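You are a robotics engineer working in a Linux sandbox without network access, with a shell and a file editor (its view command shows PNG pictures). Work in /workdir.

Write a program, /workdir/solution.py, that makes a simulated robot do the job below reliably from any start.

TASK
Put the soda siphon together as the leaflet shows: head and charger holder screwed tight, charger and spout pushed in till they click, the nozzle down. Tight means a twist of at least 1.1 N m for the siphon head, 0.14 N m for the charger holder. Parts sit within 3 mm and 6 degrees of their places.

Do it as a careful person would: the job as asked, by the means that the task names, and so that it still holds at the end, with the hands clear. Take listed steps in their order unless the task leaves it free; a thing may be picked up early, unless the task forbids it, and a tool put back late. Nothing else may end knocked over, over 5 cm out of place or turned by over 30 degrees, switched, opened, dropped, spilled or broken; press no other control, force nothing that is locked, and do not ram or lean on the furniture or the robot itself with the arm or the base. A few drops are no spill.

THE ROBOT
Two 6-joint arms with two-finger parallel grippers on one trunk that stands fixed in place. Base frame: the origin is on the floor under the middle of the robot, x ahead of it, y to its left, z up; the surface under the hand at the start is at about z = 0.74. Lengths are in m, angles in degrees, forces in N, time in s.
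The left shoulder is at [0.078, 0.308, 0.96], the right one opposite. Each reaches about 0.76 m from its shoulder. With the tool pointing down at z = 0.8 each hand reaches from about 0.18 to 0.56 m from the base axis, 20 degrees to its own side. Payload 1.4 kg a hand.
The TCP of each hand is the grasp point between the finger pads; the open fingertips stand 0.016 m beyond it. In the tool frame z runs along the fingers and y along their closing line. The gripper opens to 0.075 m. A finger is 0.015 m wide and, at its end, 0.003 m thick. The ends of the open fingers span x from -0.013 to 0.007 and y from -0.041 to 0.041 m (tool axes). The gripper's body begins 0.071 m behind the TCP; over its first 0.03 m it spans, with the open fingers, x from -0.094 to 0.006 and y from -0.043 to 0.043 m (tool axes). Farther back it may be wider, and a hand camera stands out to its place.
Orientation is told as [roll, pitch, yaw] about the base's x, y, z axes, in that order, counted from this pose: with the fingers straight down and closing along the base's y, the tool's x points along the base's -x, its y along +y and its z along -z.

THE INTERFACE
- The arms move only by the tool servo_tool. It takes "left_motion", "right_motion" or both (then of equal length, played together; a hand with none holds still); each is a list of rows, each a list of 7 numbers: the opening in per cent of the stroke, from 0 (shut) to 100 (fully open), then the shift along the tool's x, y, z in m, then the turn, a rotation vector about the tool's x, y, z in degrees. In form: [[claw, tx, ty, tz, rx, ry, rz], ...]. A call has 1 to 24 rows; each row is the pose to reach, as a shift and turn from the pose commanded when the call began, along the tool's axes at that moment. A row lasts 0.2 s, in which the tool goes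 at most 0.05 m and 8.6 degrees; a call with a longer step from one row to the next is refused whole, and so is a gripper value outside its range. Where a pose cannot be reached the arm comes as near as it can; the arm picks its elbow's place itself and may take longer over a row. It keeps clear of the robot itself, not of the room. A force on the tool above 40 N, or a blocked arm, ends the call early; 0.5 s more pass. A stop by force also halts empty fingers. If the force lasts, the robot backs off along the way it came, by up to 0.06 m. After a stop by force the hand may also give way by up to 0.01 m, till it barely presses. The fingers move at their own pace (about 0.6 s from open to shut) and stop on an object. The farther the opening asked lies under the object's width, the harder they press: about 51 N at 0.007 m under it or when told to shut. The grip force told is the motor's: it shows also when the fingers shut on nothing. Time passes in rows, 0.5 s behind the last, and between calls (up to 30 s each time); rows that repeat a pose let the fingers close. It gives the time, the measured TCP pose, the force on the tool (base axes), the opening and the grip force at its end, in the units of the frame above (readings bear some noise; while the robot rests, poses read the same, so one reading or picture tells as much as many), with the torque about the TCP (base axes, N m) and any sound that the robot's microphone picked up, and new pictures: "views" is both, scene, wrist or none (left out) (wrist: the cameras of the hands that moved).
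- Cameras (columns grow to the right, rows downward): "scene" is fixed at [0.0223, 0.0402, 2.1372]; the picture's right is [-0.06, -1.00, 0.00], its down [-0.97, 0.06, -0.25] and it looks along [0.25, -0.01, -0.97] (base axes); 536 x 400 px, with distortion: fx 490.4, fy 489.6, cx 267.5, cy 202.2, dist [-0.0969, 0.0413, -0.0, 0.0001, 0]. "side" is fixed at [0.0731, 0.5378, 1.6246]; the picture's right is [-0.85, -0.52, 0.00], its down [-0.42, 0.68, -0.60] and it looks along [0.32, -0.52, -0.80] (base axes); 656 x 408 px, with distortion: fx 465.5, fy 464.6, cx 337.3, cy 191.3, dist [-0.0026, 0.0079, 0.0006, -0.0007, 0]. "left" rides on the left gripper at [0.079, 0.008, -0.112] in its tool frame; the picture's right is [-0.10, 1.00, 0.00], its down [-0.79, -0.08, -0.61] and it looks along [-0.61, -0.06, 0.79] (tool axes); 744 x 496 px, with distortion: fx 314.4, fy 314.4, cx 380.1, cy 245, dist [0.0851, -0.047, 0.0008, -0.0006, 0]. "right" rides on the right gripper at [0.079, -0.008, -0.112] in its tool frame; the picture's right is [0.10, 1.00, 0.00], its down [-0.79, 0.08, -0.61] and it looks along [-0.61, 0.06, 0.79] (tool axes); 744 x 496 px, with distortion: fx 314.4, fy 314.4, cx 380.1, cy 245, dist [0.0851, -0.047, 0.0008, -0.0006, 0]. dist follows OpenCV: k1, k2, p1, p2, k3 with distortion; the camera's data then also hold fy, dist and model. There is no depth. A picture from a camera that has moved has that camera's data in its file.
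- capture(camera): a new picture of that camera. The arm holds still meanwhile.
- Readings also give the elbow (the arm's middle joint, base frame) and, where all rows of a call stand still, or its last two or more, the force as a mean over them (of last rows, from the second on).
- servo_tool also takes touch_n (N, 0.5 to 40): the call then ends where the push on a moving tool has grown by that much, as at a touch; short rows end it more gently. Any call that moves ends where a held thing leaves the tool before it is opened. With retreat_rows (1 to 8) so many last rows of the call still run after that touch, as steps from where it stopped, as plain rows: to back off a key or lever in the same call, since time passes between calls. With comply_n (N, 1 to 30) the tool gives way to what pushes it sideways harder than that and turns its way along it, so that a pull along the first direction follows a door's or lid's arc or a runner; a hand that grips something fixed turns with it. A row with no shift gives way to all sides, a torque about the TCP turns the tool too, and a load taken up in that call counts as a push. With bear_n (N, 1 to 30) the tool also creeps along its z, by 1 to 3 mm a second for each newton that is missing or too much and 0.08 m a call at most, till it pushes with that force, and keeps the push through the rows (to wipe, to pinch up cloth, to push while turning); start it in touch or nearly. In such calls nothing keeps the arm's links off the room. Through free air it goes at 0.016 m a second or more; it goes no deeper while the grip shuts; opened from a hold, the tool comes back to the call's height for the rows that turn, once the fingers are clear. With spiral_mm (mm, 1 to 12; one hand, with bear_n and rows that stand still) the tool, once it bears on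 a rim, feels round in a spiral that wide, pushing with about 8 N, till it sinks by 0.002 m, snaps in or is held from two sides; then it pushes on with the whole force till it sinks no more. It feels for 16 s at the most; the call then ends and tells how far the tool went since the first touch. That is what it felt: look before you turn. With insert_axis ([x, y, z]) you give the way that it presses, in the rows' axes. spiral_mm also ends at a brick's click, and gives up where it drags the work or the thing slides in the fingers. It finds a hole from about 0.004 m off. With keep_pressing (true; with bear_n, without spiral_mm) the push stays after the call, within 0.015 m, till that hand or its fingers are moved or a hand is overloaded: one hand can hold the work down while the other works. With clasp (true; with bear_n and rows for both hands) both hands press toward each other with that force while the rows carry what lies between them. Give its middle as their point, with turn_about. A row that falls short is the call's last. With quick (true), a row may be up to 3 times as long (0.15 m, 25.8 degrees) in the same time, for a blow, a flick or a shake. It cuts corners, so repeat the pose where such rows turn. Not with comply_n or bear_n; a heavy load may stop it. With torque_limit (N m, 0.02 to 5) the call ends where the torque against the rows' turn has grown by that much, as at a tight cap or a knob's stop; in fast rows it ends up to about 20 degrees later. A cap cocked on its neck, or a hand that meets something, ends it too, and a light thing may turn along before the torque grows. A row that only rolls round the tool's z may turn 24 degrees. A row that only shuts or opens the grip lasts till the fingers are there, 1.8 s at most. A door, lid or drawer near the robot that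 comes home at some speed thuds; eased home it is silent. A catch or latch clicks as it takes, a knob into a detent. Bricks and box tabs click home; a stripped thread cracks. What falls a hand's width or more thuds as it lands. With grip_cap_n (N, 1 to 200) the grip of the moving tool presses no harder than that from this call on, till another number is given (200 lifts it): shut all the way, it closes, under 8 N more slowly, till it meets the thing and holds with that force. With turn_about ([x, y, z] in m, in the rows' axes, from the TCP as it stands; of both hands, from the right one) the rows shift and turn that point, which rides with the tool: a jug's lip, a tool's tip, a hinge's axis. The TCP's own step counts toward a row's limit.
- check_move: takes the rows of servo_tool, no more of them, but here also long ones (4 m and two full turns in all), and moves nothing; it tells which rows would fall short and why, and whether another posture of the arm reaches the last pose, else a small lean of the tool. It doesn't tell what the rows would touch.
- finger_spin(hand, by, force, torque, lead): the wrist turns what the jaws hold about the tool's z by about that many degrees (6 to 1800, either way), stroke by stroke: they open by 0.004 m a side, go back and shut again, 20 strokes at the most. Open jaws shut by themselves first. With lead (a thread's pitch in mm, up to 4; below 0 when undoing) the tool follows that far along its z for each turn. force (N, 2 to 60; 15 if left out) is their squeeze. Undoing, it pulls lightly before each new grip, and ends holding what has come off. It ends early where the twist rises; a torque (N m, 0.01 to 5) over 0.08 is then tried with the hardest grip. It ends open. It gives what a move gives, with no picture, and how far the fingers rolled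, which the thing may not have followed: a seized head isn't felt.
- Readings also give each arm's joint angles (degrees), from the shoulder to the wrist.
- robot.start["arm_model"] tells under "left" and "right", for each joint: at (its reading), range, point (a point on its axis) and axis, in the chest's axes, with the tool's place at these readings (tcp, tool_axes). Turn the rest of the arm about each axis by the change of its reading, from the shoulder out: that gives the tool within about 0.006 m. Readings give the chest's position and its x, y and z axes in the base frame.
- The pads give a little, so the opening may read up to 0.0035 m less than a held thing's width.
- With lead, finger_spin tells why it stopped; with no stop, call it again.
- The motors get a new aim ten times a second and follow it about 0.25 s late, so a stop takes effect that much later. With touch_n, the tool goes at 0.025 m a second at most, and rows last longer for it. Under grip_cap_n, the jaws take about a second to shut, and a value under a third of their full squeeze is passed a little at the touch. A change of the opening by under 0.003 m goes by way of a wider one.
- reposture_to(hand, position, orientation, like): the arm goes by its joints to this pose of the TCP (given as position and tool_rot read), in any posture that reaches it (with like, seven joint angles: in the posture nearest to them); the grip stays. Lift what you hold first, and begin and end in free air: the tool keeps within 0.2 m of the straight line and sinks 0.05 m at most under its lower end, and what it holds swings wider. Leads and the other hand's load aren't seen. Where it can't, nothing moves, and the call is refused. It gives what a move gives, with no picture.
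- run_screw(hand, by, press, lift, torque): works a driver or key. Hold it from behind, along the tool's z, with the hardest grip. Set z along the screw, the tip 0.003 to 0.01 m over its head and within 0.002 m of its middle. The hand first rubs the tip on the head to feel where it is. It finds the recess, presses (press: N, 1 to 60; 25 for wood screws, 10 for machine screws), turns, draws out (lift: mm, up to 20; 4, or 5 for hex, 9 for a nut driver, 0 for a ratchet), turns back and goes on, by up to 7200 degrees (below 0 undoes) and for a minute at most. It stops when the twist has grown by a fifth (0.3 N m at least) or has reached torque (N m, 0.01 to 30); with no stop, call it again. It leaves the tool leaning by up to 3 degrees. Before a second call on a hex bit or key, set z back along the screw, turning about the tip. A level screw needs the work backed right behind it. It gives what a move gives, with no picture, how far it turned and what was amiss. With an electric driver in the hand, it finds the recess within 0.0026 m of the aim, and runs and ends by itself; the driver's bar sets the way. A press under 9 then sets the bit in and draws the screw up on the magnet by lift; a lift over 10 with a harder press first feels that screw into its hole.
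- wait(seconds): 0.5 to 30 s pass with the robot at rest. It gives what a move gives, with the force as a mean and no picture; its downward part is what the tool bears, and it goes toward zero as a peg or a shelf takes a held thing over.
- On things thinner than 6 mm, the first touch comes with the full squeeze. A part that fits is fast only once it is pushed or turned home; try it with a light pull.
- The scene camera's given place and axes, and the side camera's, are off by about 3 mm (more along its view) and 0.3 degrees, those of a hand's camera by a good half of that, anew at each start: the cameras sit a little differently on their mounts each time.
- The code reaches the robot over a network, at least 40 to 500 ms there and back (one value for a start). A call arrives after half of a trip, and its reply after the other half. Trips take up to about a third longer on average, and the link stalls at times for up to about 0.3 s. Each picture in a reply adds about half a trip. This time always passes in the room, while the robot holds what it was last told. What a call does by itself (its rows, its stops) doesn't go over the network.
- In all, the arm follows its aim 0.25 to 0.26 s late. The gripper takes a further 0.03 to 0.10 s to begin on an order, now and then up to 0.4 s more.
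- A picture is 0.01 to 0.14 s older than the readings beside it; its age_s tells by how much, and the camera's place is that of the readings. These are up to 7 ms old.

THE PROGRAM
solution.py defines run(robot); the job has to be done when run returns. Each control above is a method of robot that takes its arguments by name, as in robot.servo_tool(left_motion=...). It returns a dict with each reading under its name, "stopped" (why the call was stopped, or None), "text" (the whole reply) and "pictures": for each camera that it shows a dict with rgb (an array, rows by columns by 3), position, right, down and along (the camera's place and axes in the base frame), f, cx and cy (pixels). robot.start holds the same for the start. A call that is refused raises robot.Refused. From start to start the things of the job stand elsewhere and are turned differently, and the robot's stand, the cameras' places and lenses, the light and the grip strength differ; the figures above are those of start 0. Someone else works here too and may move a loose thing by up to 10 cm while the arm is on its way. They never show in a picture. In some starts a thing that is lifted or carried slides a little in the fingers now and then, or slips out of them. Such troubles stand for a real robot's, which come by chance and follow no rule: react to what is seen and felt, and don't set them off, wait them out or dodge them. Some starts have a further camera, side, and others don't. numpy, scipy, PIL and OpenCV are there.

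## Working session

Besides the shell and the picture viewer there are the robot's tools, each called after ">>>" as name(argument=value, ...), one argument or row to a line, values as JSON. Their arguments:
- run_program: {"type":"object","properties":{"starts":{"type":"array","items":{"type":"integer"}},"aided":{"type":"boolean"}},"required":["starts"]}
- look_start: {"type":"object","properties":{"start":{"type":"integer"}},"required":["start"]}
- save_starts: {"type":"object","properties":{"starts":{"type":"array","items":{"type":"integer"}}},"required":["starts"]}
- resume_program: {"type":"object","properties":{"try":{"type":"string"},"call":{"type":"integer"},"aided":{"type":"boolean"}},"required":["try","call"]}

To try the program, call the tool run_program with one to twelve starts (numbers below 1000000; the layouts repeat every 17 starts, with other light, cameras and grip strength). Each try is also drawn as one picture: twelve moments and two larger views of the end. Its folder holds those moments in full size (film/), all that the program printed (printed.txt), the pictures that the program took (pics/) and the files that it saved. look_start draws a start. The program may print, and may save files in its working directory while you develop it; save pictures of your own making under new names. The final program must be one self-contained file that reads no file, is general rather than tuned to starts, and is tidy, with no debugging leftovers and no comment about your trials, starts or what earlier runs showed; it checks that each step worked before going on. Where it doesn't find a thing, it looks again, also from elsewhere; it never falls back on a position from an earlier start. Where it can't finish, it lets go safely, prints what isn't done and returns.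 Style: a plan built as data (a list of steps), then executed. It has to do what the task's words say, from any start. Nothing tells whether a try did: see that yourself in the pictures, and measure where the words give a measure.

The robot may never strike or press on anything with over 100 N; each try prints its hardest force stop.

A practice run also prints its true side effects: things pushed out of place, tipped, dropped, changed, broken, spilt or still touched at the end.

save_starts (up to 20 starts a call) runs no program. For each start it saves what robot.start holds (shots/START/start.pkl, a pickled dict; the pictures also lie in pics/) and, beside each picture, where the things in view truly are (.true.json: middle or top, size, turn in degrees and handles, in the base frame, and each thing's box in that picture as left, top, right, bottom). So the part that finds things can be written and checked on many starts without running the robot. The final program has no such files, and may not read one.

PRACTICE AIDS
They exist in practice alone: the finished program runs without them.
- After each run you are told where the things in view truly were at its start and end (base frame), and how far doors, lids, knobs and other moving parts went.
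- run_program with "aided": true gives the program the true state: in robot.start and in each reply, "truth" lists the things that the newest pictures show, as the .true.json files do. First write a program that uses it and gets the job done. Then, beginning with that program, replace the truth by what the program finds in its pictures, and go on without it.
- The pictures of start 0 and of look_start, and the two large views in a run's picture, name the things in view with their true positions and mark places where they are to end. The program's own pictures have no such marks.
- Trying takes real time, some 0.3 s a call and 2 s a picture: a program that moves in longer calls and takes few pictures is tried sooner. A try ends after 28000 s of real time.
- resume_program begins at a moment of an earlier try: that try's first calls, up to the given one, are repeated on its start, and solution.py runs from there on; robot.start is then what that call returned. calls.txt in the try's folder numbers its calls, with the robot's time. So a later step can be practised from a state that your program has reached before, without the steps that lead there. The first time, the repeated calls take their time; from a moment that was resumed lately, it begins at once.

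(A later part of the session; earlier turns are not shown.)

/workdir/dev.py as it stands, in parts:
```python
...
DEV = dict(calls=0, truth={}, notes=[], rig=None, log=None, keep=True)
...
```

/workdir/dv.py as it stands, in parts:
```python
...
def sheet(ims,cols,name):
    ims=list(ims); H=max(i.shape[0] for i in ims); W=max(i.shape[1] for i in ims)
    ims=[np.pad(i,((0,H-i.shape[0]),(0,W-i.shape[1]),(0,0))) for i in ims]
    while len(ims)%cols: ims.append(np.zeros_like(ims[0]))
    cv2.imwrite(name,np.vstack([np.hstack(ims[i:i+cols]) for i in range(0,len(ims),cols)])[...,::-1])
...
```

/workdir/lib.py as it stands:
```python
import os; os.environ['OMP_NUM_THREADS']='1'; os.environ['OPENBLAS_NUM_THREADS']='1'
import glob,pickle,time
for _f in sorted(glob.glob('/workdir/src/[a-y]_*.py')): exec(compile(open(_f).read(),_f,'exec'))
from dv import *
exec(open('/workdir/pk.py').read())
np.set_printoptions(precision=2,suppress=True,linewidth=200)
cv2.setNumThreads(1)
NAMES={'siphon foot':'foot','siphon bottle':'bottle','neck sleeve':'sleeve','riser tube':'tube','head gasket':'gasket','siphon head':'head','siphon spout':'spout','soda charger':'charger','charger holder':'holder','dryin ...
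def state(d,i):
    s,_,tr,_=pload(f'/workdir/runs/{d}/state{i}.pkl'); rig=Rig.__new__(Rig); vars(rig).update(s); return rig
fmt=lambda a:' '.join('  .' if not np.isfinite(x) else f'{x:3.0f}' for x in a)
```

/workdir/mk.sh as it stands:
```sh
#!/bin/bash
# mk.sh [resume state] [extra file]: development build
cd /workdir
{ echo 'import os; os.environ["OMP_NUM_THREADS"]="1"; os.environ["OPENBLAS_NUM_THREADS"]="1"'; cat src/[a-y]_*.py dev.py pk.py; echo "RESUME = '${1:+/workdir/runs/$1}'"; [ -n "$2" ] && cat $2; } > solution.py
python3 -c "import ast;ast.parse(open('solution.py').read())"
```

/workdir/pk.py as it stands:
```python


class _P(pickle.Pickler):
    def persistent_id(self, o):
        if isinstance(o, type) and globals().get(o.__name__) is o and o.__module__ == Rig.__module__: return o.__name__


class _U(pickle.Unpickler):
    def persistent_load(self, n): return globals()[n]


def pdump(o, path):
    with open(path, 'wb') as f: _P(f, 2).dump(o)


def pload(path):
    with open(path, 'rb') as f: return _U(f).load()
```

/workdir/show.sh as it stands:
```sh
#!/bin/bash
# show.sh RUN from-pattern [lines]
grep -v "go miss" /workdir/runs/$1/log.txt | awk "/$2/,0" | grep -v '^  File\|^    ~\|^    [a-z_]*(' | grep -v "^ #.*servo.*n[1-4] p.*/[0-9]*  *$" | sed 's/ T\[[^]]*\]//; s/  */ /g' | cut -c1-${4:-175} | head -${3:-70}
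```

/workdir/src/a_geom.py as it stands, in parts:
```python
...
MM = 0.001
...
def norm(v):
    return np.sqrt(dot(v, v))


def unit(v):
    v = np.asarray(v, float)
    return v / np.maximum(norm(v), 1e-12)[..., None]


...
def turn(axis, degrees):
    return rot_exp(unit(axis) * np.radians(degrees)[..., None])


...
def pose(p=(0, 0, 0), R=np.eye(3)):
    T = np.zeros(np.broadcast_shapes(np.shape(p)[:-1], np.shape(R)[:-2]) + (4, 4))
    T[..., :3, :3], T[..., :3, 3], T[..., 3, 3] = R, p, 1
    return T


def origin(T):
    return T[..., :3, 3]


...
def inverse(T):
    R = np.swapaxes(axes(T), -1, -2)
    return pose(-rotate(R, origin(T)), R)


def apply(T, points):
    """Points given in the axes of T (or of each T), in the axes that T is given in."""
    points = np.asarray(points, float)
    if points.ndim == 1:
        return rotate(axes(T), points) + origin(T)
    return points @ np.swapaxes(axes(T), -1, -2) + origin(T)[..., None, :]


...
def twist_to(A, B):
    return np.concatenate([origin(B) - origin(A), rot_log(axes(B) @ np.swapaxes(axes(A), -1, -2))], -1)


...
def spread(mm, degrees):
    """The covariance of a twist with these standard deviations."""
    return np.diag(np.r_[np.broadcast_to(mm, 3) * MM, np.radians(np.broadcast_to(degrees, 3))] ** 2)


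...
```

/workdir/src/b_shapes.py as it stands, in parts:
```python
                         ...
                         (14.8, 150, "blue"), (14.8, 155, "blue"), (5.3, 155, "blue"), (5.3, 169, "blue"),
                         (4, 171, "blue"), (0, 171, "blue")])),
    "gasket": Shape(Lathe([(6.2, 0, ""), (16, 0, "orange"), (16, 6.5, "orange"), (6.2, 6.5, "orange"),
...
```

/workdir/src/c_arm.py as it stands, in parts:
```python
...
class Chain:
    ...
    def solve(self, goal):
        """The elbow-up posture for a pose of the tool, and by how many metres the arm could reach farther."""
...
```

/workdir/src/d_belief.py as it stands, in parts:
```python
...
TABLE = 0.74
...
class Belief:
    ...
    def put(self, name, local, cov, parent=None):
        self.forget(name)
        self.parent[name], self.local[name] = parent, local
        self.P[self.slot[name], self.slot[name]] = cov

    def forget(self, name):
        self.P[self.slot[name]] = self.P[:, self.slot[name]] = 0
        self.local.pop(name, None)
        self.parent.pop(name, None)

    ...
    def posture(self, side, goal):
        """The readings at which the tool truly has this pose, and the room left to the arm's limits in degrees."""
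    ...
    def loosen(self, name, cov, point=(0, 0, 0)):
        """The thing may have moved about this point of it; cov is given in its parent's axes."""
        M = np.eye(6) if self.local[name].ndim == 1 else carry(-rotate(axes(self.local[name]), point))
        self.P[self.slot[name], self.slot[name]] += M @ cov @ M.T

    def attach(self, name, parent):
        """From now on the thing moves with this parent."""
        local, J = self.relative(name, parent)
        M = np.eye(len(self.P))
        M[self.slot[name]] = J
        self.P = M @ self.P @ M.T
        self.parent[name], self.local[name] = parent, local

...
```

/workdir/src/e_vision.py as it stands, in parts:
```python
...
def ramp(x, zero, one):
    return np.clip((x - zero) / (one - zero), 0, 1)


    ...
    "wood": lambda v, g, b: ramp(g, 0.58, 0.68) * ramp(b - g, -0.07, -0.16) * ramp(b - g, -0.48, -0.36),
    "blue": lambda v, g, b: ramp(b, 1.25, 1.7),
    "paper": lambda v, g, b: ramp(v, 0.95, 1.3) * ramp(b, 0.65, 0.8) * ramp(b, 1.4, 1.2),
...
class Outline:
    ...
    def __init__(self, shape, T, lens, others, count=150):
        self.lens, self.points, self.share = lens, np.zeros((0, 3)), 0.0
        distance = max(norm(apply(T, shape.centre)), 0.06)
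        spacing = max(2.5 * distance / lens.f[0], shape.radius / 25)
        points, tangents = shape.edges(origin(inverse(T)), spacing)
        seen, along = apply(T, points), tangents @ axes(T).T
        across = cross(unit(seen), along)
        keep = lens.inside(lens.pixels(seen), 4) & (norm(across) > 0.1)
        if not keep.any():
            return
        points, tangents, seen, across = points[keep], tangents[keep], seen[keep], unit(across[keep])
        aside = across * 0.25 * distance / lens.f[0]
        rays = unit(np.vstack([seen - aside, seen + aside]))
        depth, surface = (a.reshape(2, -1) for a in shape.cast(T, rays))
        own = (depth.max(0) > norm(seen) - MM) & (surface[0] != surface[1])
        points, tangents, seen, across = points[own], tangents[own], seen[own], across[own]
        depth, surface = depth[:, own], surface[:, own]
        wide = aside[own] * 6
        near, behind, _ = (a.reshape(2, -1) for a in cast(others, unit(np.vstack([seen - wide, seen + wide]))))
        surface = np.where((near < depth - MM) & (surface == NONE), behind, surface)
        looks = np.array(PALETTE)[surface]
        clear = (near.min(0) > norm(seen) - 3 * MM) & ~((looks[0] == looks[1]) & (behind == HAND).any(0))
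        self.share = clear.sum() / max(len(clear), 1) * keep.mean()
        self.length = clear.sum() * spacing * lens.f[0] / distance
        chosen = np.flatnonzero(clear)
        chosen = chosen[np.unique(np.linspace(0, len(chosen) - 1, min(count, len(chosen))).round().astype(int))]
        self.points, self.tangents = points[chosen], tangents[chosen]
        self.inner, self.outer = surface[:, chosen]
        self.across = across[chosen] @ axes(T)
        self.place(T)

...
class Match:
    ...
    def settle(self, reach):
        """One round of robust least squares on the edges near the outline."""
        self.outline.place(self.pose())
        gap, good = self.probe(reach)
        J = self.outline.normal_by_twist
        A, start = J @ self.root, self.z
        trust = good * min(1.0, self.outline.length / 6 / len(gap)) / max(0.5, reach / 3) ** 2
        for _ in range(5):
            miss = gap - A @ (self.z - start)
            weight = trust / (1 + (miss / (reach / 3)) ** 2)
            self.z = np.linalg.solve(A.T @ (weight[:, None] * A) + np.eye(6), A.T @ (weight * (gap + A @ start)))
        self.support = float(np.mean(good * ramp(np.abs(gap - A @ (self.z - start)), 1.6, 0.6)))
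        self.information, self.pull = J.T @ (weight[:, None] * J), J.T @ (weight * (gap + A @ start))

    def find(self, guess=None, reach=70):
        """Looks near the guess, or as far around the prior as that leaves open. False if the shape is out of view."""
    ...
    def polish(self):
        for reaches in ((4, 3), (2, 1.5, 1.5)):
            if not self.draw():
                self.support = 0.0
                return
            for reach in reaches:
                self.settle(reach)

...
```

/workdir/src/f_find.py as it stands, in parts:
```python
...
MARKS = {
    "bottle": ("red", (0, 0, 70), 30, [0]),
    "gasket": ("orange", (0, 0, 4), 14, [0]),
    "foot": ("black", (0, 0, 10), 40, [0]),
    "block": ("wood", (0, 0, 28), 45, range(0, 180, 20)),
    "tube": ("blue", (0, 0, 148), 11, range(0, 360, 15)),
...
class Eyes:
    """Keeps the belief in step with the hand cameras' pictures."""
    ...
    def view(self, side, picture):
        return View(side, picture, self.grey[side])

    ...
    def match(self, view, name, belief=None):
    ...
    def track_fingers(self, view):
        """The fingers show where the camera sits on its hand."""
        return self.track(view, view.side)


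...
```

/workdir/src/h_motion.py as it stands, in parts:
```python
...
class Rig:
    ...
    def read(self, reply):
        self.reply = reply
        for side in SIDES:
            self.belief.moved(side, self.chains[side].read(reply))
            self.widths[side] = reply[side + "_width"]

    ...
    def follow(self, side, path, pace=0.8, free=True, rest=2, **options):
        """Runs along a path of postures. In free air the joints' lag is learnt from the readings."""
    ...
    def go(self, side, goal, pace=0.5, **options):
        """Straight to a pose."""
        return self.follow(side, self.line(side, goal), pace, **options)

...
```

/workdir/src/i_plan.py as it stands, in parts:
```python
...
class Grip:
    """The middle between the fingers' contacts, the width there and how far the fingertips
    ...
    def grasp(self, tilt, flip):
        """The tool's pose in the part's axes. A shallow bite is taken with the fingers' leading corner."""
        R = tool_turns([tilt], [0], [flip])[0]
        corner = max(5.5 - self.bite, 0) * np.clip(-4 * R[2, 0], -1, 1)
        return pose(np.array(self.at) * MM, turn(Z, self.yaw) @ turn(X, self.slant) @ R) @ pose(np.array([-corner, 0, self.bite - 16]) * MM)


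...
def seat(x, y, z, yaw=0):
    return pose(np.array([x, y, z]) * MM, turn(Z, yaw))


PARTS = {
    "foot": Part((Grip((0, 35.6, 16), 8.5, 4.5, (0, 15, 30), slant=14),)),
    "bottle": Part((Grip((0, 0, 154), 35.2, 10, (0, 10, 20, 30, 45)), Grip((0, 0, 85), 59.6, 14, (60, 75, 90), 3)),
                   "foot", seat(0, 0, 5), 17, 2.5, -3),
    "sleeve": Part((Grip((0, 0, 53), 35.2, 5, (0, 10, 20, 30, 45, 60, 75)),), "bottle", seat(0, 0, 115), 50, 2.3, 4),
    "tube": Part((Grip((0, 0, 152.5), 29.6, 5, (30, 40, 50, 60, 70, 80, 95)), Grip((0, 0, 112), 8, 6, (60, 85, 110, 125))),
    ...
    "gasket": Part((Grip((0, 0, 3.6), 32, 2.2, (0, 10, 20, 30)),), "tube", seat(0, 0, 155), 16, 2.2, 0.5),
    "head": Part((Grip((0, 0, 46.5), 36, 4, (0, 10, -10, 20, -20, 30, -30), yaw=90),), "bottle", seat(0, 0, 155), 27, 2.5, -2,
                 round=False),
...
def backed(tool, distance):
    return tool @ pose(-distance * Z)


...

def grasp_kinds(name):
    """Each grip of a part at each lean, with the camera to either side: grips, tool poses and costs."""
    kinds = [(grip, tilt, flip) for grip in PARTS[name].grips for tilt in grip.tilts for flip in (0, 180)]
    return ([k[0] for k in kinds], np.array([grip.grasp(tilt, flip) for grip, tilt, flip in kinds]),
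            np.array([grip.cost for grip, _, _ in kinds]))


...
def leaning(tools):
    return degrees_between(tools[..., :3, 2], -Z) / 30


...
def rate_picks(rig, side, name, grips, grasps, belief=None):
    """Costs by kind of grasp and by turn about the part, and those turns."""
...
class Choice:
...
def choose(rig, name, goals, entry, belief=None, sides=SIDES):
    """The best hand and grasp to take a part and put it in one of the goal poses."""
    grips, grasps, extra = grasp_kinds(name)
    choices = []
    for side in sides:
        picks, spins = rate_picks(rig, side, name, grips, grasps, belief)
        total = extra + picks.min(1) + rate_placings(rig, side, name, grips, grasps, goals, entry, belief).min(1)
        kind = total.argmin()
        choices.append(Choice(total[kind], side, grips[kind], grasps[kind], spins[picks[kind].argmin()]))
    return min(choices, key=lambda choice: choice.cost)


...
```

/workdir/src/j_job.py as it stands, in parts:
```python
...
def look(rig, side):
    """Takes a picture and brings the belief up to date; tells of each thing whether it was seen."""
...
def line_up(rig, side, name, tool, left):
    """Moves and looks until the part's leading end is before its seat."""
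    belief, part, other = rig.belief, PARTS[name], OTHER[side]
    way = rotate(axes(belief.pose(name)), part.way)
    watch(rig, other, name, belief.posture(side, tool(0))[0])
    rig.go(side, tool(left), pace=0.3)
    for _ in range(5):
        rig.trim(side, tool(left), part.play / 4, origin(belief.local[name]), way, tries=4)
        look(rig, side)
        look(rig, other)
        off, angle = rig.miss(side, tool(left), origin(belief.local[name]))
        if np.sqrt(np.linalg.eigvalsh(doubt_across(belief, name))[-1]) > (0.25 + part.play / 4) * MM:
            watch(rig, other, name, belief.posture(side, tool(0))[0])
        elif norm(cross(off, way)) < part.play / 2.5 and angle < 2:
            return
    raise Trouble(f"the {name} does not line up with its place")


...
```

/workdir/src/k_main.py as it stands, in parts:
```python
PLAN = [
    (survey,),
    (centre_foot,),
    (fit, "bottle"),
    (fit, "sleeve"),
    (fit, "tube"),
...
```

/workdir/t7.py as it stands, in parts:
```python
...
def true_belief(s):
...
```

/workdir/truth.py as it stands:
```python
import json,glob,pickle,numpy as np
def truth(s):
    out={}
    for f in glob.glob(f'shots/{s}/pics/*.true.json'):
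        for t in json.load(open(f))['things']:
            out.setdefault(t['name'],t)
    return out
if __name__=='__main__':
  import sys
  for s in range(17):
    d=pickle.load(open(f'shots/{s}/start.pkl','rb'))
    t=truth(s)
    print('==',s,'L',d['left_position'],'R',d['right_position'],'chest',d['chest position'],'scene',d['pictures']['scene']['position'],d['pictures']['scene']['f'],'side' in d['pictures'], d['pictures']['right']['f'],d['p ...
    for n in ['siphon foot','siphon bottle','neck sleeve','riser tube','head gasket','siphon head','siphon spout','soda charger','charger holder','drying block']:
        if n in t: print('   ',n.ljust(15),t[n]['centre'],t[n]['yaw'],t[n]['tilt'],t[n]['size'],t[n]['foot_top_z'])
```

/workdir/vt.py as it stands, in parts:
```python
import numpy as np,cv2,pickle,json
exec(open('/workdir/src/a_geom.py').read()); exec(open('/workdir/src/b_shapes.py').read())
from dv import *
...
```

```bash
cd /workdir && ./show.sh 015_start10 "step 4" 48 150; echo; ./show.sh 015_start9 "step 4" 200 150 | grep -v "servo\|LOOK\|trim" | tail -42
```

```text
== step 4 fit ['tube'] after call 102 real 187s cpu 30
 #103 167s servo r n19 p[ 382.5 -376.4 1098.6] F[ 3. -0.9 3.2] w74.7/0 
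 #104 169s servo r n8 p[ 252.7 -348.6 999.2] F[ 3.1 -1.9 1.9] w74.7/0 
 #105 172s servo l n11 p[544.3 117.2 916.9] F[-7.1 3.3 -1.3] w49.6/0 
 #106 174s servo l n6 p[530.3 121. 815. ] F[-2.8 0.2 1.7] w49.6/0 
 #107 LOOK l left+0.62/1 bloc+0.82/1 tube+0.71/2 hold+0.77/1 head+0.46/0
 #108 176s servo l n6 p[530.2 109.2 781.9] F[-0.7 0.9 3.2] w49.4/0 
 #109 LOOK l left+0.61/1 tube+0.68/2 hold+0.69/2
 #110 178s servo l n5 p[529.6 105.1 765.2] F[-8. 3.5 3.9] w49.4/0 
 trim True in 0 miss [-0.8 0.5 0.8] 0.4deg
 #112 182s servo l n6 p[532.7 105.4 803.7] F[ 0.1 0.3 -3.2] w27.1/49 
 #113 LOOK l left+0.59/1 foot+0.53/2 tube+0.76/2 hold+0.82/1
 tube in hand [-145.6 -0.6 65.5] ax [ 53.7 0.2 -20.1] to seat [-102.6 133.9 14.2] 85.2deg sd [10.4 8. 2.3] ERR [ 0.7 1.8 -1.6] tilt 85/86
 #114 188s servo l n24 p[341.7 58.1 996.2] F[ 6.3 -2.9 1. ] w27.1/50 
 #115 192s servo l n15 p[ 289.7 47.7 1135.3] F[4.9 0.1 1.3] w27.1/50 
 #117 LOOK l left+0.28/1 bloc+0.66/2 tube+0.47/1 slee+0.42/1 hold+0.86/1 char+0.55/0 head+0.40/0 spou+0.48/0
 tube in hand [-140.7 -1.8 80.7] ax [ 51.4 0.6 -25.2] to seat [ 14.5 17. 166.1] 5.9deg sd [1.8 1.7 1.4] ERR [-2. -9. -2.9] tilt 6/1
 #118 197s servo r n16 p[ 299. -13.5 1007.3] F[-4.4 -2.5 -2.2] w74.7/0 
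 #119 LOOK r righ+0.62/1 bott+0.50/2 foot+0.83/1 bloc+0.72/1 tube!0.08/3 slee+0.57/1 head+0.48/1
 tube in hand [-140.7 -1.8 80.7] ax [ 51.4 0.6 -25.2] to seat [ 14. 16.5 166.1] 5.8deg sd [1.8 1.7 1.4] ERR [-1.7 -8.4 -2.8] tilt 6/1
 #120 200s servo l n5 p[ 292.1 50.3 1086.4] F[-1.3 -1.7 -2.7] w27.1/49 
 trim True in 1 miss [ 0.3 -0.2 -0.6] 0.1deg
 #122 LOOK l left+0.30/1 bott+0.60/1 bloc+0.67/0 tube+0.52/1 slee+0.58/1 hold+0.80/1 head+0.46/1 spou+0.65/0
 tube in hand [-141.2 -1.8 80.7] ax [ 51.5 0.5 -25.1] to seat [ -0.1 0.9 152.6] 0.3deg sd [0.9 1. 1.2] ERR [-1.9 -9.4 -4.9] tilt 0/6
 #123 LOOK r righ+0.60/1 bott+0.48/1 foot+0.82/1 bloc+0.73/0 tube!0.05/2 slee+0.68/1 head+0.48/1
 tube in hand [-141.2 -1.8 80.7] ax [ 51.5 0.5 -25.1] to seat [ -0. 0.8 152.6] 0.4deg sd [0.9 1. 1.2] ERR [-2. -9.3 -5. ] tilt 0/6
 #124 204s servo l n5 p[ 294.9 51.5 1074.3] F[0.2 0.1 3.4] w27.1/50 
 #125 LOOK l left+0.29/1 bloc+0.67/1 tube+0.50/1 slee+0.47/1 hold+0.84/1 head+0.46/0 spou+0.61/0
 tube in hand [-141.5 -1.8 80.8] ax [ 51.6 0.5 -25. ] to seat [ -0.5 1.3 144.7] 0.5deg sd [0.8 0.9 1.1] ERR [ -1.8 -10.2 -4.8] tilt 1/5
 #126 LOOK r righ+0.60/1 bott+0.48/1 foot+0.82/1 bloc+0.73/0 tube!0.06/3 slee+0.67/1 head+0.49/1
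 tube in hand [-141.5 -1.8 80.8] ax [ 51.6 0.5 -25. ] to seat [ -0.6 1. 144.7] 0.4deg sd [0.8 0.9 1.1] ERR [-1.9 -9.9 -4.8] tilt 1/5
 #127 210s servo l n21 p[294.8 53.3 938.6] F[0.4 0.7 2.3] w27.1/49 
 #128 LOOK l left+0.24/1 bloc+0.51/1 hold+0.83/1 char+0.63/0 head+0.46/1 spou+0.44/1
 tube in hand [-141.5 -1.8 80.8] ax [ 51.6 0.5 -25. ] to seat [-2.4 -1.5 8.8] 0.6deg sd [1.6 1.7 1. ] ERR [ 19.9 88.7 -163.7] tilt 1/61
 #129 211s servo l n2 p[294.9 53.5 938. ] F[-0.6 0.8 1.7] w41.7/0 heard: thud, thud
 #130 214s servo l n10 p[303.2 87.4 954.9] F[-5.4 -2.5 0.9] w41.7/0 
 #131 LOOK l left+0.43/0 bott!0.05/0 foot+0.31/2 bloc+0.57/1 tube?0.01/1 hold+0.83/1 char+0.60/0 head+0.40/1 spou+0.45/0
 #132 LOOK r righ+0.53/1 bott!0.06/1 foot+0.89/1 bloc+0.74/1 tube?0.01/0 slee?0.01/0 head+0.51/1
 foot on None [290.1 40.1 740. ] tilt 0.1 yaw -120 true [0.294, 0.036, 0.751] z[0.74, 0.762] tilt 0 yaw -49.0
 bottle on foot [ 0.3 -0.7 5.4] tilt 0.2 yaw -122 true [0.316, 0.127, 0.777] z[0.717, 0.838] tilt 104 yaw 10.0
 sleeve on bottle [ 0.3 -0.6 115.5] tilt 0.6 yaw -151 true [0.326, 0.185, 0.764] z[0.734, 0.793] tilt 104 yaw 177.0
 tube on sleeve [ -2.5 -1.2 -91.5] tilt 0.5 yaw -105 true [-0.198, 0.297, 0.01] z[-0.014, 0.034] tilt 86 yaw 49.0
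== step 5 fit ['gasket'] after call 132 real 254s cpu 35
 #133 219s servo r n16 p[ 252.9 -351. 998.3] F[3.6 0.2 2.3] w74.7/0 
 #134 224s servo l n24 p[359.5 238.6 816.9] F[-6.2 0.2 0.7] w51.8/0 
 #135 228s servo l n12 p[433. 309.8 812.5] F[-5.6 -0.2 0.8] w51.8/0 
 #136 LOOK l left+0.59/1 gask+0.67/0
 #137 230s servo l n6 p[438.1 308.9 769.7] F[-0.1 -1. 2.7] w51.8/0 

 gasket in hand [-0.4 -0.1 17.6] ax [ -8.6 0.8 -56.6] to seat [ 2. 0.5 34. ] 0.7deg sd [1. 0.8 1. ] ERR [ 0.2 0.5 -1.4] tilt 2/2
 gasket in hand [-0.4 -0.1 17.6] ax [ -8.6 0.8 -56.6] to seat [ 2.1 1.3 34.4] 0.8deg sd [1.1 0.8 1. ] ERR [ 0.5 0.7 -2. ] tilt 2/2
 gasket in hand [-0.5 -0.1 17.8] ax [ -8.5 0.9 -56.7] to seat [ 1.3 1.1 19.9] 0.1deg sd [0.8 0.6 0.9] ERR [ 0.2 0.6 -2.4] tilt 1/1
 gasket in hand [-0.5 -0.1 17.8] ax [ -8.5 0.9 -56.7] to seat [ 1.4 1.1 20. ] 0.1deg sd [0.8 0.7 0.9] ERR [ 0.2 0.6 -2.3] tilt 1/1
 gasket in hand [-0.5 -0.1 17.8] ax [ -8.5 0.9 -56.7] to seat [ 1.3 1.4 19.5] 0.2deg sd [0.9 0.7 0.9] ERR [ 0.9 0.6 -1.8] tilt 1/1
 gasket in hand [-0.5 -0.1 17.9] ax [ -8.5 0.9 -56.7] to seat [ 0. 0.5 18.9] 0.2deg sd [0.8 0.6 0.8] ERR [ 0.5 0.2 -2.4] tilt 1/1
 gasket in hand [-0.5 -0.1 17.9] ax [ -8.5 0.9 -56.7] to seat [-0.1 0.4 18.9] 0.2deg sd [0.8 0.6 0.8] ERR [ 0.5 0. -2.4] tilt 1/1
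 gasket in hand [-0.5 -0.1 17.9] ax [ -8.5 0.9 -56.7] to seat [-0.1 0.3 18.8] 0.2deg sd [0.8 0.7 0.8] ERR [ 0.6 -0. -2.4] tilt 1/1
 gasket in hand [-0.5 -0.2 18. ] ax [ -8.4 0.9 -56.7] to seat [-0.1 0.4 18.9] 0.2deg sd [0.8 0.6 0.8] ERR [ 0.5 1. -2.4] tilt 1/1
 gasket in hand [-0.5 -0.2 18. ] ax [ -8.4 0.9 -56.7] to seat [-0.1 0.4 18.9] 0.2deg sd [0.8 0.6 0.8] ERR [ 0.5 1. -2.4] tilt 1/1
 gasket in hand [-0.5 -0.2 18. ] ax [ -8.4 0.9 -56.7] to seat [-0.5 0.3 18.6] 0.2deg sd [0.8 0.6 0.8] ERR [ 0.5 0.6 -2.7] tilt 1/1
 gasket in hand [-0.6 -0.2 18.1] ax [ -8.4 1. -56.7] to seat [-0.4 0.1 18.3] 0.2deg sd [0.8 0.6 0.7] ERR [ 0.7 0.7 -2. ] tilt 1/1
 gasket in hand [-0.6 -0.2 18.1] ax [ -8.4 1. -56.7] to seat [-0.3 0. 18.3] 0.2deg sd [0.8 0.6 0.7] ERR [ 0.8 0.8 -2. ] tilt 1/1
 gasket in hand [-0.6 -0.2 18.1] ax [ -8.4 1. -56.7] to seat [-0.3 0. 18.2] 0.2deg sd [0.8 0.6 0.7] ERR [ 0.8 0.7 -2.1] tilt 1/1
 gasket in hand [-0.6 -0.2 18.1] ax [ -8.4 1. -56.7] to seat [-0.4 0.2 18.2] 0.2deg sd [0.8 0.6 0.7] ERR [ 0.6 0.7 -2.1] tilt 1/1
 gasket in hand [-0.6 -0.2 18.1] ax [ -8.4 1. -56.7] to seat [-0.4 0.2 18.2] 0.2deg sd [0.8 0.6 0.7] ERR [ 0.7 0.7 -2.1] tilt 1/1
 gasket in hand [-0.6 -0.2 18.2] ax [ -8.4 1. -56.7] to seat [-1. -1.2 8.7] 0.4deg sd [0.7 0.5 0.7] ERR [ 1.8 0.6 -1.6] tilt 1/1
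 gasket in hand [-0.6 -0.2 18.2] ax [ -8.4 1. -56.7] to seat [-0.9 -1.3 8.7] 0.4deg sd [0.7 0.6 0.7] ERR [ 1.9 0.7 -1.6] tilt 1/1
 gasket in hand [-0.7 -0.2 18.3] ax [ -8.4 1. -56.7] to seat [-1. -1.1 0.5] 0.3deg sd [0.6 0.5 0.7] ERR [ 1.6 0.5 -1.8] tilt 2/1
 foot on None [311.3 -41.9 740.1] tilt 0.1 yaw -0 true [0.302, -0.053, 0.751] z[0.74, 0.762] tilt 0 yaw -72.0
 bottle on foot [-0.4 0.7 5.1] tilt 0.0 yaw -163 true [0.302, -0.052, 0.827] z[0.745, 0.91] tilt 0 yaw 30.0
 sleeve on bottle [ -1.2 0.9 115.3] tilt 0.4 yaw 43 true [0.302, -0.053, 0.888] z[0.86, 0.916] tilt 0 yaw 41.0
 tube on sleeve [ -3.4 -0.1 -93.5] tilt 1.4 yaw 78 true [0.303, -0.053, 0.851] z[0.766, 0.937] tilt 0 yaw 175.0
 gasket on tube [ -0.6 -1.1 154.5] tilt 0.6 yaw -57 true [0.303, -0.053, 0.924] z[0.921, 0.928] tilt 0 yaw 154.0
== step 6 fit ['head'] after call 213 real 364s cpu 46
 head in hand [-16.7 -0.1 56.3] ax [ 19.5 0. -53.9] to seat [-179.3 114.9 -127.2] 1.4deg sd [ 9.3 14.4 1. ] ERR [ 3. 3. -0.] tilt 1/1
 head in hand [-16.7 -0.2 56.1] ax [ 19.4 0.1 -53.9] to seat [ 1.9 2.8 45.6] 0.8deg sd [1. 1. 1.1] ERR [0.1 0.2 0.8] tilt 1/1
 head in hand [-16.5 -0.1 56.5] ax [ 19.2 0.1 -54. ] to seat [ 2.1 2. 45. ] 0.7deg sd [0.6 0.7 0.8] ERR [-0.3 0.8 0.2] tilt 1/1
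 head in hand [-16.5 -0.2 56.4] ax [ 19.2 0.1 -54. ] to seat [-0.8 1.5 32.1] 0.5deg sd [0.6 0.6 0.7] ERR [-0.4 0.2 0.6] tilt 1/1
 head in hand [-16.5 -0.1 56.5] ax [ 19.1 0.1 -54. ] to seat [-1. 1.2 31.9] 0.4deg sd [0.5 0.6 0.7] ERR [-0.3 0.4 0.5] tilt 1/1
 head in hand [-16.5 -0.1 56.4] ax [ 19.1 0.1 -54. ] to seat [-0. -0.3 33. ] 0.3deg sd [0.5 0.6 0.6] ERR [-0.5 0.4 0.6] tilt 0/1
 head in hand [-16.5 -0.1 56.4] ax [ 19.1 0.1 -54. ] to seat [ 0. -0.6 33. ] 0.3deg sd [0.4 0.5 0.6] ERR [-0.7 0.6 0.6] tilt 0/1
 head in hand [-16.5 -0.1 56.4] ax [ 19.1 0.1 -54. ] to seat [ 1.2 -0.3 18.4] 0.2deg sd [0.5 0.5 0.6] ERR [-0.7 1.1 -0. ] tilt 0/1
 head in hand [-16.4 -0.1 56.4] ax [ 19.1 0.1 -54. ] to seat [ 1.3 -0.3 18.5] 0.2deg sd [0.4 0.5 0.6] ERR [-0.7 1.1 0. ] tilt 0/1
 head in hand [-16.5 -0.1 56.4] ax [ 19.2 0.1 -54. ] to seat [ 1.3 -2.5 8.4] 0.6deg sd [0.5 0.5 0.6] ERR [-2.1 -0.1 2. ] tilt 1/1
 foot on None [311.3 -42.9 740.1] tilt 0.1 yaw 0 true [0.301, -0.053, 0.751] z[0.74, 0.762] tilt 0 yaw -72.0
 bottle on foot [-0.4 0.7 5.1] tilt 0.1 yaw -162 true [0.301, -0.054, 0.827] z[0.745, 0.91] tilt 0 yaw 30.0
 sleeve on bottle [ -1.1 0.9 115.3] tilt 0.4 yaw 44 true [0.3, -0.054, 0.888] z[0.86, 0.916] tilt 0 yaw 42.0
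 tube on sleeve [ -3.3 -0.1 -93.6] tilt 1.3 yaw 78 true [0.299, -0.055, 0.851] z[0.766, 0.937] tilt 0 yaw 175.0
 gasket on tube [ -0.6 -1.1 154.5] tilt 0.6 yaw -57 true [0.299, -0.055, 0.924] z[0.921, 0.928] tilt 0 yaw 152.0
 head on bottle [ 0.6 -0.6 163.6] tilt 0.9 yaw 17 true [0.316, -0.036, 0.941] z[0.907, 0.976] tilt 0 yaw 17.0
== end after call 250 real 425s
```

```bash
cd /workdir && python3 - <<'E'
from lib import *
b,w,g,side,pic=pload('runs/015_start10/v117.pkl')
eyes=Eyes(b,w,g); view=eyes.view(side,pic); eyes.track_fingers(view)
ims=[]
def draw(m,cx=396,cy=260,W=130,H=200,s=5):
    x=int(cx-W/2); y=int(cy-H/2)
    c=cv2.resize(pic['rgb'][y:y+H,x:x+W],None,fx=s,fy=s,interpolation=cv2.INTER_CUBIC)
    for u in m.outline.uv: cv2.circle(c,(int((u[0]-x+.5)*s),int((u[1]-y+.5)*s)),1,(255,0,0),-1)
    return c
for d in (0,-3,-6,-9,-12,-15):
    m=eyes.match(view,'tube')
    T=b.local['tube']; c=apply(T,(0,0,.1525)); R=pose(c)@pose(R=turn(Y,-d))@pose(-c)
    guess=inverse(b.local[side+' camera'])@R@T
    m.z=np.linalg.solve(m.root,twist_to(m.prior,guess)); m.polish()
    L=b.local[side+' camera']@m.pose()
    print(d,round(m.support,2),norm(m.z).round(1),L[:3,2]*57.3,apply(L,(0,0,.1525))*1000)
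    if d in(-3,-12,-15): ims.append(draw(m,396,275,100,200))
sheet(ims,3,'v/a.png')
E
```

```text
0 0.47 0.6 [ 52.89   0.4  -22.03] [-2.28 -0.29 11.88]
-3 0.47 0.6 [ 52.9    0.39 -22.02] [-2.32 -0.3  11.93]
-6 0.5 1.8 [ 51.76   0.55 -24.58] [-1.21 -0.18 11.23]
-9 0.48 1.5 [ 51.44   0.57 -25.24] [-4.   -0.34 13.89]
-12 0.49 1.5 [ 51.4    0.57 -25.33] [-4.06 -0.35 13.96]
-15 0.51 1.6 [ 51.35   0.58 -25.42] [-4.18 -0.34 14.08]
```

View /workdir/v/a.png

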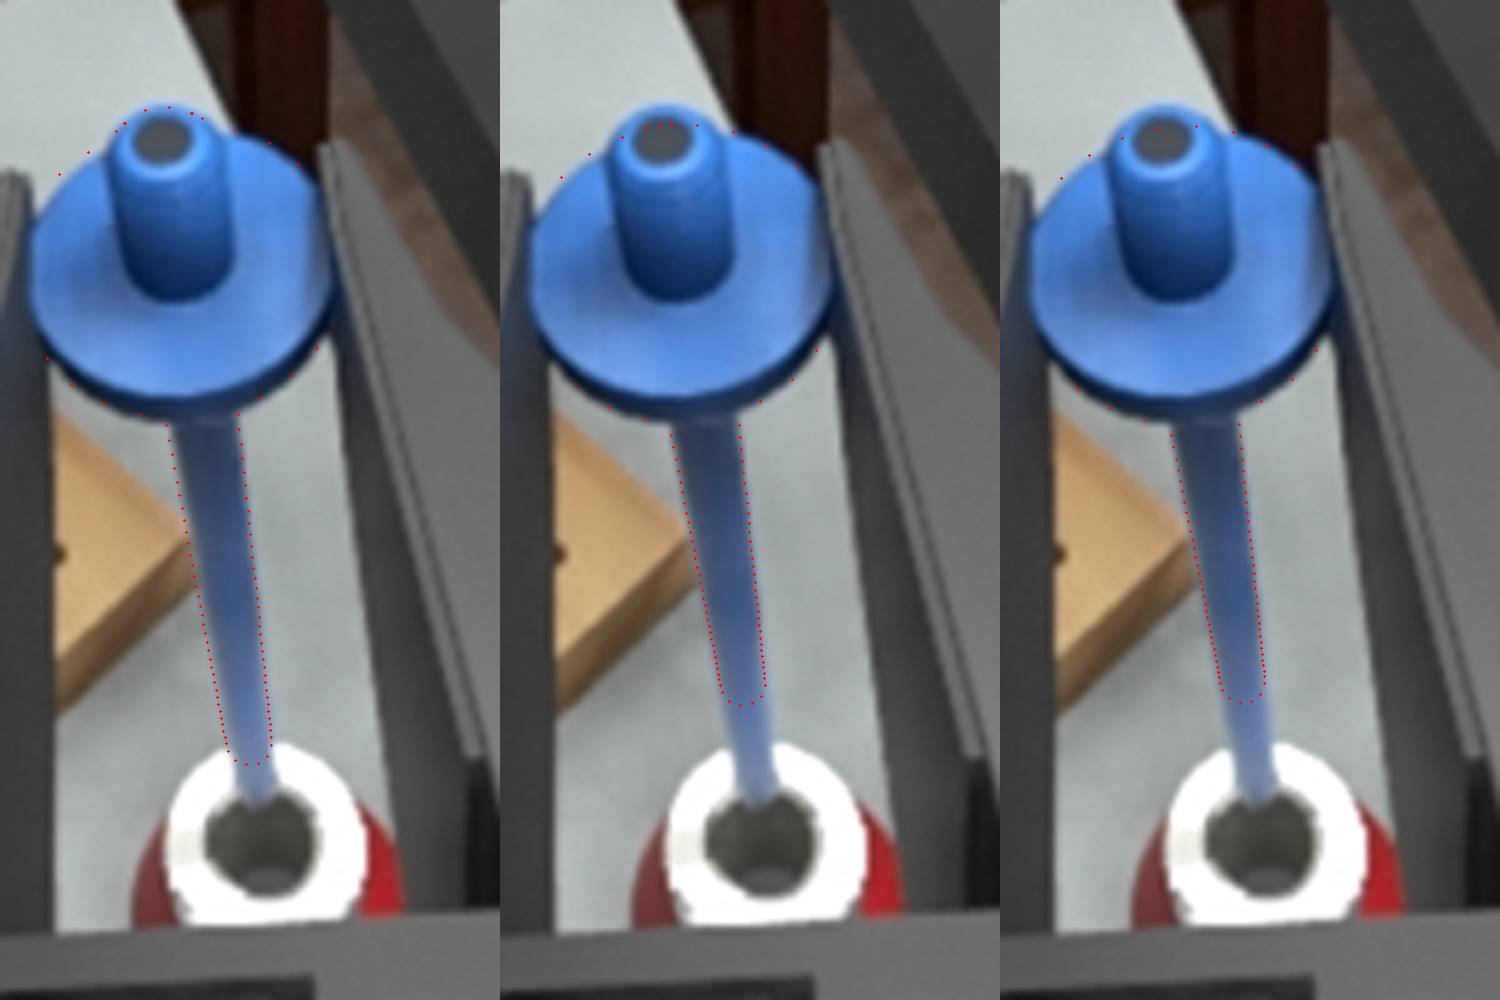

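```bash
cd /workdir && cat > ed.py <<'E'
def sub(f,a,b):
    f='/workdir/'+f; s=open(f).read(); assert s.count(a)==1,(f,a,s.count(a)); open(f,'w').write(s.replace(a,b))
def between(f,a,b,new):
    f='/workdir/'+f; s=open(f).read(); i=s.index(a); j=s.index(b,i+1) if b else len(s); open(f,'w').write(s[:i]+new+s[j:])
E
python3 - <<'E'
from ed import *
sub('src/e_vision.py','spacing = max(2.5 * distance / lens.f[0], shape.radius / 25)','spacing = max(2.2 * distance / lens.f[0], shape.radius / 50)')
sub('src/e_vision.py','''        points, tangents, seen, across = points[keep], tangents[keep], seen[keep], unit(across[keep])
''','''        length = (norm(across) * spacing * lens.f[0] / norm(seen))[keep]
        points, tangents, seen, across = points[keep], tangents[keep], seen[keep], unit(across[keep])
''')
sub('src/e_vision.py','''        self.length = clear.sum() * spacing * lens.f[0] / distance
        chosen = np.flatnonzero(clear)
        chosen = chosen[np.unique(np.linspace(0, len(chosen) - 1, min(count, len(chosen))).round().astype(int))]
''','''        self.length = length[own] @ clear
        run = np.cumsum(length[own] * clear) / max(self.length / count, 1.5)
        chosen = np.flatnonzero(np.diff(np.floor(run), prepend=0))
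''')
sub('src/e_vision.py','min(1.0, self.outline.length / 6 / len(gap))','min(self.outline.length / 6, 40) / len(gap)')
sub('src/e_vision.py','ramp(b, 1.25, 1.7)','ramp(b, 1.18, 1.52)')
sub('src/b_shapes.py','(4, 171, "blue"), (0, 171, "blue")','(4, 171, "blue"), (2.8, 171, "blue"), (0, 171, "hole")')
E
cat > t9.py <<'E'
from lib import *
b,w,g,side,pic=pload('runs/015_start10/v117.pkl')
eyes=Eyes(b,w,g); view=eyes.view(side,pic); eyes.track_fingers(view)
ims=[]
def draw(m,cx=396,cy=260,W=130,H=200,s=4):
    x=int(cx-W/2); y=int(cy-H/2)
    c=cv2.resize(pic['rgb'][y:y+H,x:x+W],None,fx=s,fy=s,interpolation=cv2.INTER_CUBIC)
    for u in m.outline.uv: cv2.circle(c,(int((u[0]-x+.5)*s),int((u[1]-y+.5)*s)),1,(255,0,0),-1)
    return c
for d in (6,3,0,-3,-6,-9,None):
    m=eyes.match(view,'tube')
    if d is None: m.find()
    else:
        T=b.local['tube']; c=apply(T,(0,0,.1525)); R=pose(c)@pose(R=turn(Y,-d))@pose(-c)
        guess=inverse(b.local[side+' camera'])@R@T
        m.z=np.linalg.solve(m.root,twist_to(m.prior,guess))
    m.polish()
    L=b.local[side+' camera']@m.pose()
    print(d,round(m.support,2),norm(m.z).round(1),L[:3,2]*57.3,apply(L,(0,0,.1525))*1000)
    if d in(3,0,None): ims.append(draw(m,396,275,100,200))
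sheet(ims,3,'v/a.png')
E
python3 t9.py
```

```text
6 0.52 0.1 [ 53.6    0.36 -20.26] [-2.71 -0.24 12.1 ]
3 0.51 0.1 [ 53.57   0.36 -20.32] [-2.74 -0.23 12.14]
0 0.51 0.1 [ 53.57   0.35 -20.32] [-2.72 -0.25 12.12]
-3 0.53 0.2 [ 53.5    0.36 -20.53] [-2.66 -0.25 12.08]
-6 0.53 0.2 [ 53.45   0.35 -20.65] [-2.65 -0.26 12.09]
-9 0.52 1.5 [ 51.51   0.55 -25.1 ] [-4.04 -0.34 13.88]
None 0.52 0.1 [ 53.54   0.36 -20.41] [-2.65 -0.24 12.06]
```

View /workdir/v/a.png

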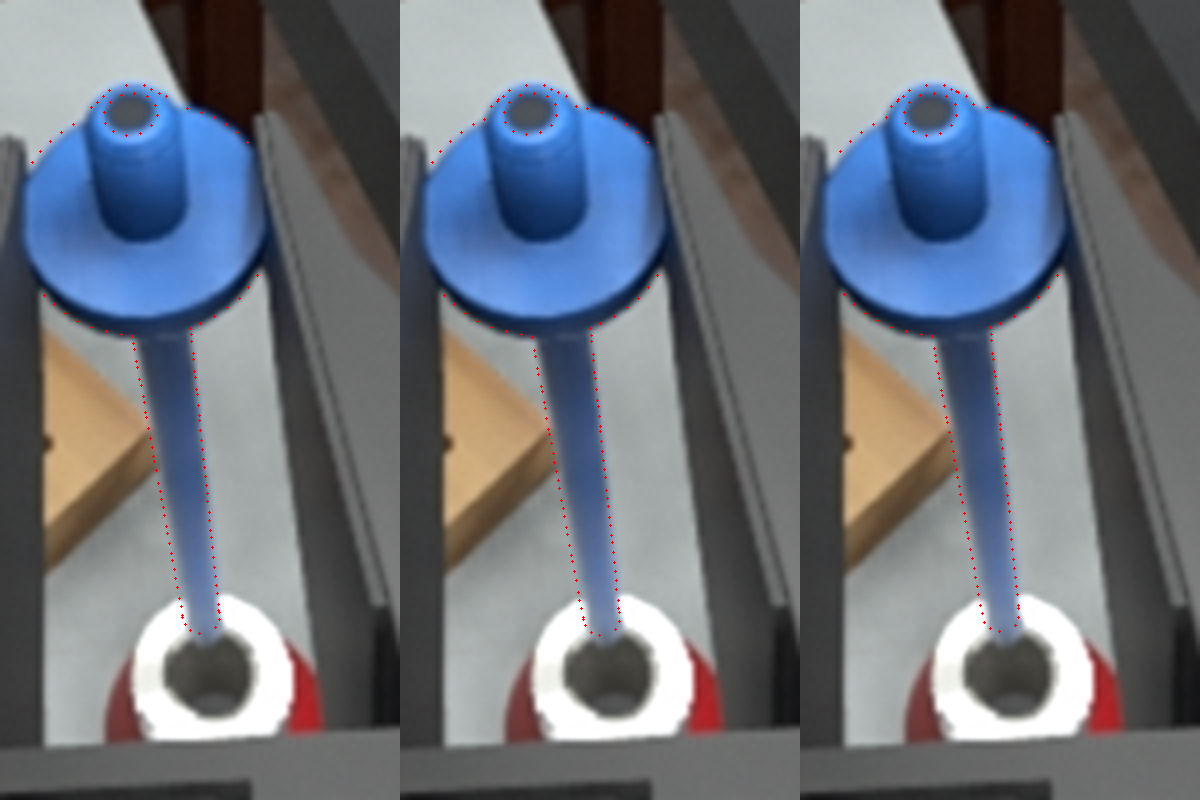

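```bash
cd /workdir && cat > t10.py <<'E'
from t7 import *
rig=true_belief(0); b=rig.belief
for n in MARKS: b.forget(n)
tl=(50,60,70,80,90,100)
for x,y in [(0.26,0),(0.30,-0.04),(0.30,0.04),(0.36,0),(0.36,-.06),(0.42,0)]:
    b.put('bottle',pose((x,y,TABLE+.005)),spread(1,1)); b.put('head',seat(0,0,162),spread(1,1),'bottle')
    for h in (80,95,108):
        g=Grip((0,0,h),59.6,18,tl); grasps=np.array([g.grasp(t,f) for f in (0,180) for t in tl])
        c,sp=rate_picks(rig,'left','bottle',[g]*len(grasps),grasps)
        c=c-leaning(grasps)[:,None]
        k=np.unravel_index(c.argmin(),c.shape); T=b.pose('bottle')@sp[k[1]]@grasps[k[0]]
        print(x,y,h,fmt(c.min(1)),'|',np.isfinite(c).sum(1),'az',round(np.degrees(np.arctan2(T[1,2],T[0,2]))),np.degrees(b.posture('left',T)[0]).round())
E
python3 t10.py
```

```text
0.26 0 80   .   .   .   .   .   .   .   2   0   2   .   . | [0 0 0 0 0 0 0 1 2 1 0 0] az -120 [ 29.  48. 119.  17.  19.  86.]
0.26 0 95   .   .   .   .   .   .   .   1   0   2   .   . | [0 0 0 0 0 0 0 2 2 1 0 0] az -120 [ 29.  45. 120.  19.  19.  86.]
0.26 0 108   .   .   .   .   .   .   .   5   1   3   .   . | [0 0 0 0 0 0 0 1 2 1 0 0] az -120 [ 29.  43. 120.  21.  19.  86.]
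0.3 -0.04 80   .   .   .   .   .   .   .   2   0   2   .   . | [0 0 0 0 0 0 0 1 1 1 0 0] az -120 [ 31.  53. 106.  18.  19.  93.]
0.3 -0.04 95   .   .   .   .   .   .   .   2   0   2   .   . | [0 0 0 0 0 0 0 2 1 1 0 0] az -120 [ 31.  51. 107.  20.  19.  93.]
0.3 -0.04 108   .   .   .   .   .   .   .   5   1   3   .   . | [0 0 0 0 0 0 0 1 1 1 0 0] az -120 [ 31.  49. 107.  22.  19.  93.]
0.3 0.04 80   .   .   .   .   .   .   .   4   0   3   .   . | [0 0 0 0 0 0 0 1 2 1 0 0] az -120 [ 20.  55. 105.  48.  22.  61.]
0.3 0.04 95   .   .   .   .   .   .   .   4   0   3   .   . | [0 0 0 0 0 0 0 2 2 1 0 0] az -120 [ 20.  53. 105.  50.  22.  61.]
0.3 0.04 108   .   .   .   .   .   .   .   5   1   4   .   . | [0 0 0 0 0 0 0 1 2 1 0 0] az -120 [ 20.  50. 106.  52.  22.  61.]
0.36 0 80   .   .   .   .   .   .   .   .   0   .   .   . | [0 0 0 0 0 0 0 0 2 0 0 0] az -120 [22. 64. 83. 55. 21. 67.]
0.36 0 95   .   .   .   .   .   .   4   4   1   .   .   . | [0 0 0 0 0 0 2 1 2 0 0 0] az -120 [22. 62. 84. 57. 21. 67.]
0.36 0 108   .   .   .   .   .   .   1   5   2   .   .   . | [0 0 0 0 0 0 2 1 2 0 0 0] az 30 [ 66.  47.  91.  49. 139. -81.]
0.36 -0.06 80   .   .   .   .   .   .   .   .   0   2   .   . | [0 0 0 0 0 0 0 0 1 1 0 0] az -120 [29. 63. 83. 36. 19. 88.]
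0.36 -0.06 95   .   .   .   9   .   .   4   4   0   3   .   . | [0 0 0 1 0 0 2 1 1 1 0 0] az -120 [29. 61. 83. 38. 19. 88.]
0.36 -0.06 108   .   .   .   6   .   .   2   5   1   4   .   . | [0 0 0 1 0 0 2 1 1 1 0 0] az -120 [29. 59. 83. 40. 19. 88.]
0.42 0 80   .   .   2   .   .   .   .   0   0   1   .   . | [0 0 4 0 0 0 0 1 2 2 0 0] az 30 [ 61.  63.  83.  37. 159. -87.]
0.42 0 95   .   .   2   2   .   .   3   0   0   1   .   . | [0 0 3 3 0 0 2 2 2 2 0 0] az 30 [ 61.  61.  83.  39. 159. -87.]
0.42 0 108   .   .   4   2   .   .   1   1   1   2   .   . | [0 0 2 3 0 0 2 1 2 2 0 0] az 30 [ 61.  59.  83.  40. 159. -87.]
```

```bash
cd /workdir && python3 - <<'E'
from ed import *
sub('src/i_plan.py','''def grasp_kinds(name):
    """Each grip of a part at each lean, with the camera to either side: grips, tool poses and costs."""
    kinds = [(grip, tilt, flip) for grip in PARTS[name].grips for''','''def grasp_kinds(grips):
    """Each grip at each lean, with the camera to either side: grips, tool poses and costs."""
    kinds = [(grip, tilt, flip) for grip in grips for''')
sub('src/i_plan.py','''    grips, grasps, extra = grasp_kinds(name)
    choices''','''    grips, grasps, extra = grasp_kinds(PARTS[name].grips)
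    choices''')
sub('src/i_plan.py','''    grips, grasps, extra = grasp_kinds(name)
    upright''','''    grips, grasps, extra = grasp_kinds(part.grips)
    upright''')
sub('src/i_plan.py','seat(0, 0, 155), 27, 2.5, -2,','seat(0, 0, 162), 30, 2.5, -1,')
sub('src/j_job.py','(0.25 + part.play / 4)','(0.3 + part.play / 3.5)')
E
cat > x2.py <<'E'

BODY = Grip((0, 0, 95), 59.6, 18, (76, 80, 84))
def steady(rig, side):
    grips, grasps, _ = grasp_kinds([BODY])
    cost, spins = rate_picks(rig, side, "bottle", grips, grasps)
    kind, spin = np.unravel_index(cost.argmin(), cost.shape)
    L('steady', cost.min(), kind)
    grasp(rig, "bottle", Choice(cost.min(), side, BODY, grasps[kind], spins[spin]))
    rig.belief.attach("foot", side)
    rig.belief.loosen("foot", spread(1.5, 1))
    look(rig, side)

def stroke(rig, side, n, step=30):
    belief = rig.belief
    grip = PARTS['head'].grips[0]
    gs = [grip.grasp(0, f) for f in (0, 180)]
    q, room = belief.posture(side, np.array([belief.pose('head') @ g for g in gs]))
    L('rolls', np.degrees(q[:, 5]), room, np.degrees(belief.posture(side, belief.pose('head') @ gs[0] @ pose(R=turn(Z, 10)))[0][5]))
    g = gs[np.argmin(np.where(room > 1, q[:, 5], 9))]
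    grasp(rig, 'head', Choice(0, side, grip, g, np.eye(4)))
    T0 = belief.pose('head')
    belief.attach('head', side)
    axis = pose(origin(T0) * [1, 1, 1])
    hand = belief.pose(side)
    for a in range(step, 181, step):
        goals = axis @ pose(-2 * MM * Z, turn(Z, -np.linspace(a - step, a, 4)[1:])) @ inverse(axis) @ hand
        path, room = belief.posture(side, goals)
        if room.min() < 2: break
        ok = rig.follow(side, path, 0.8, free=False, torque_limit=1.0)
        L('   a', a, 'roll', np.degrees(belief.q[side][5]).round(1), 'lag', np.degrees(rig.drives[side].command - belief.q[side]), 'LT', rig.reply['left_ft_torque'], 'Lp', origin(belief.pose('left')) * 1000, [(t['yaw'], t['foot_top_z'][0], t['tilt']) for t in (DEV['truth']['head'], DEV['truth']['bottle'])])
        if not ok: break
    belief.attach('head', 'bottle')
    belief.loosen('head', spread(1, (1, 1, 4)))
    rig.grip(side, 0.05)
    rig.go(side, backed(belief.pose(side), 0.035), pace=0.3)
    look(rig, side)

PLAN += [(park, 'right'), (steady, 'left')] + [(stroke, 'right', i) for i in range(4)]
E
./mk.sh 015_start9/state7.pkl x2.py
```

```text
(no output)
```

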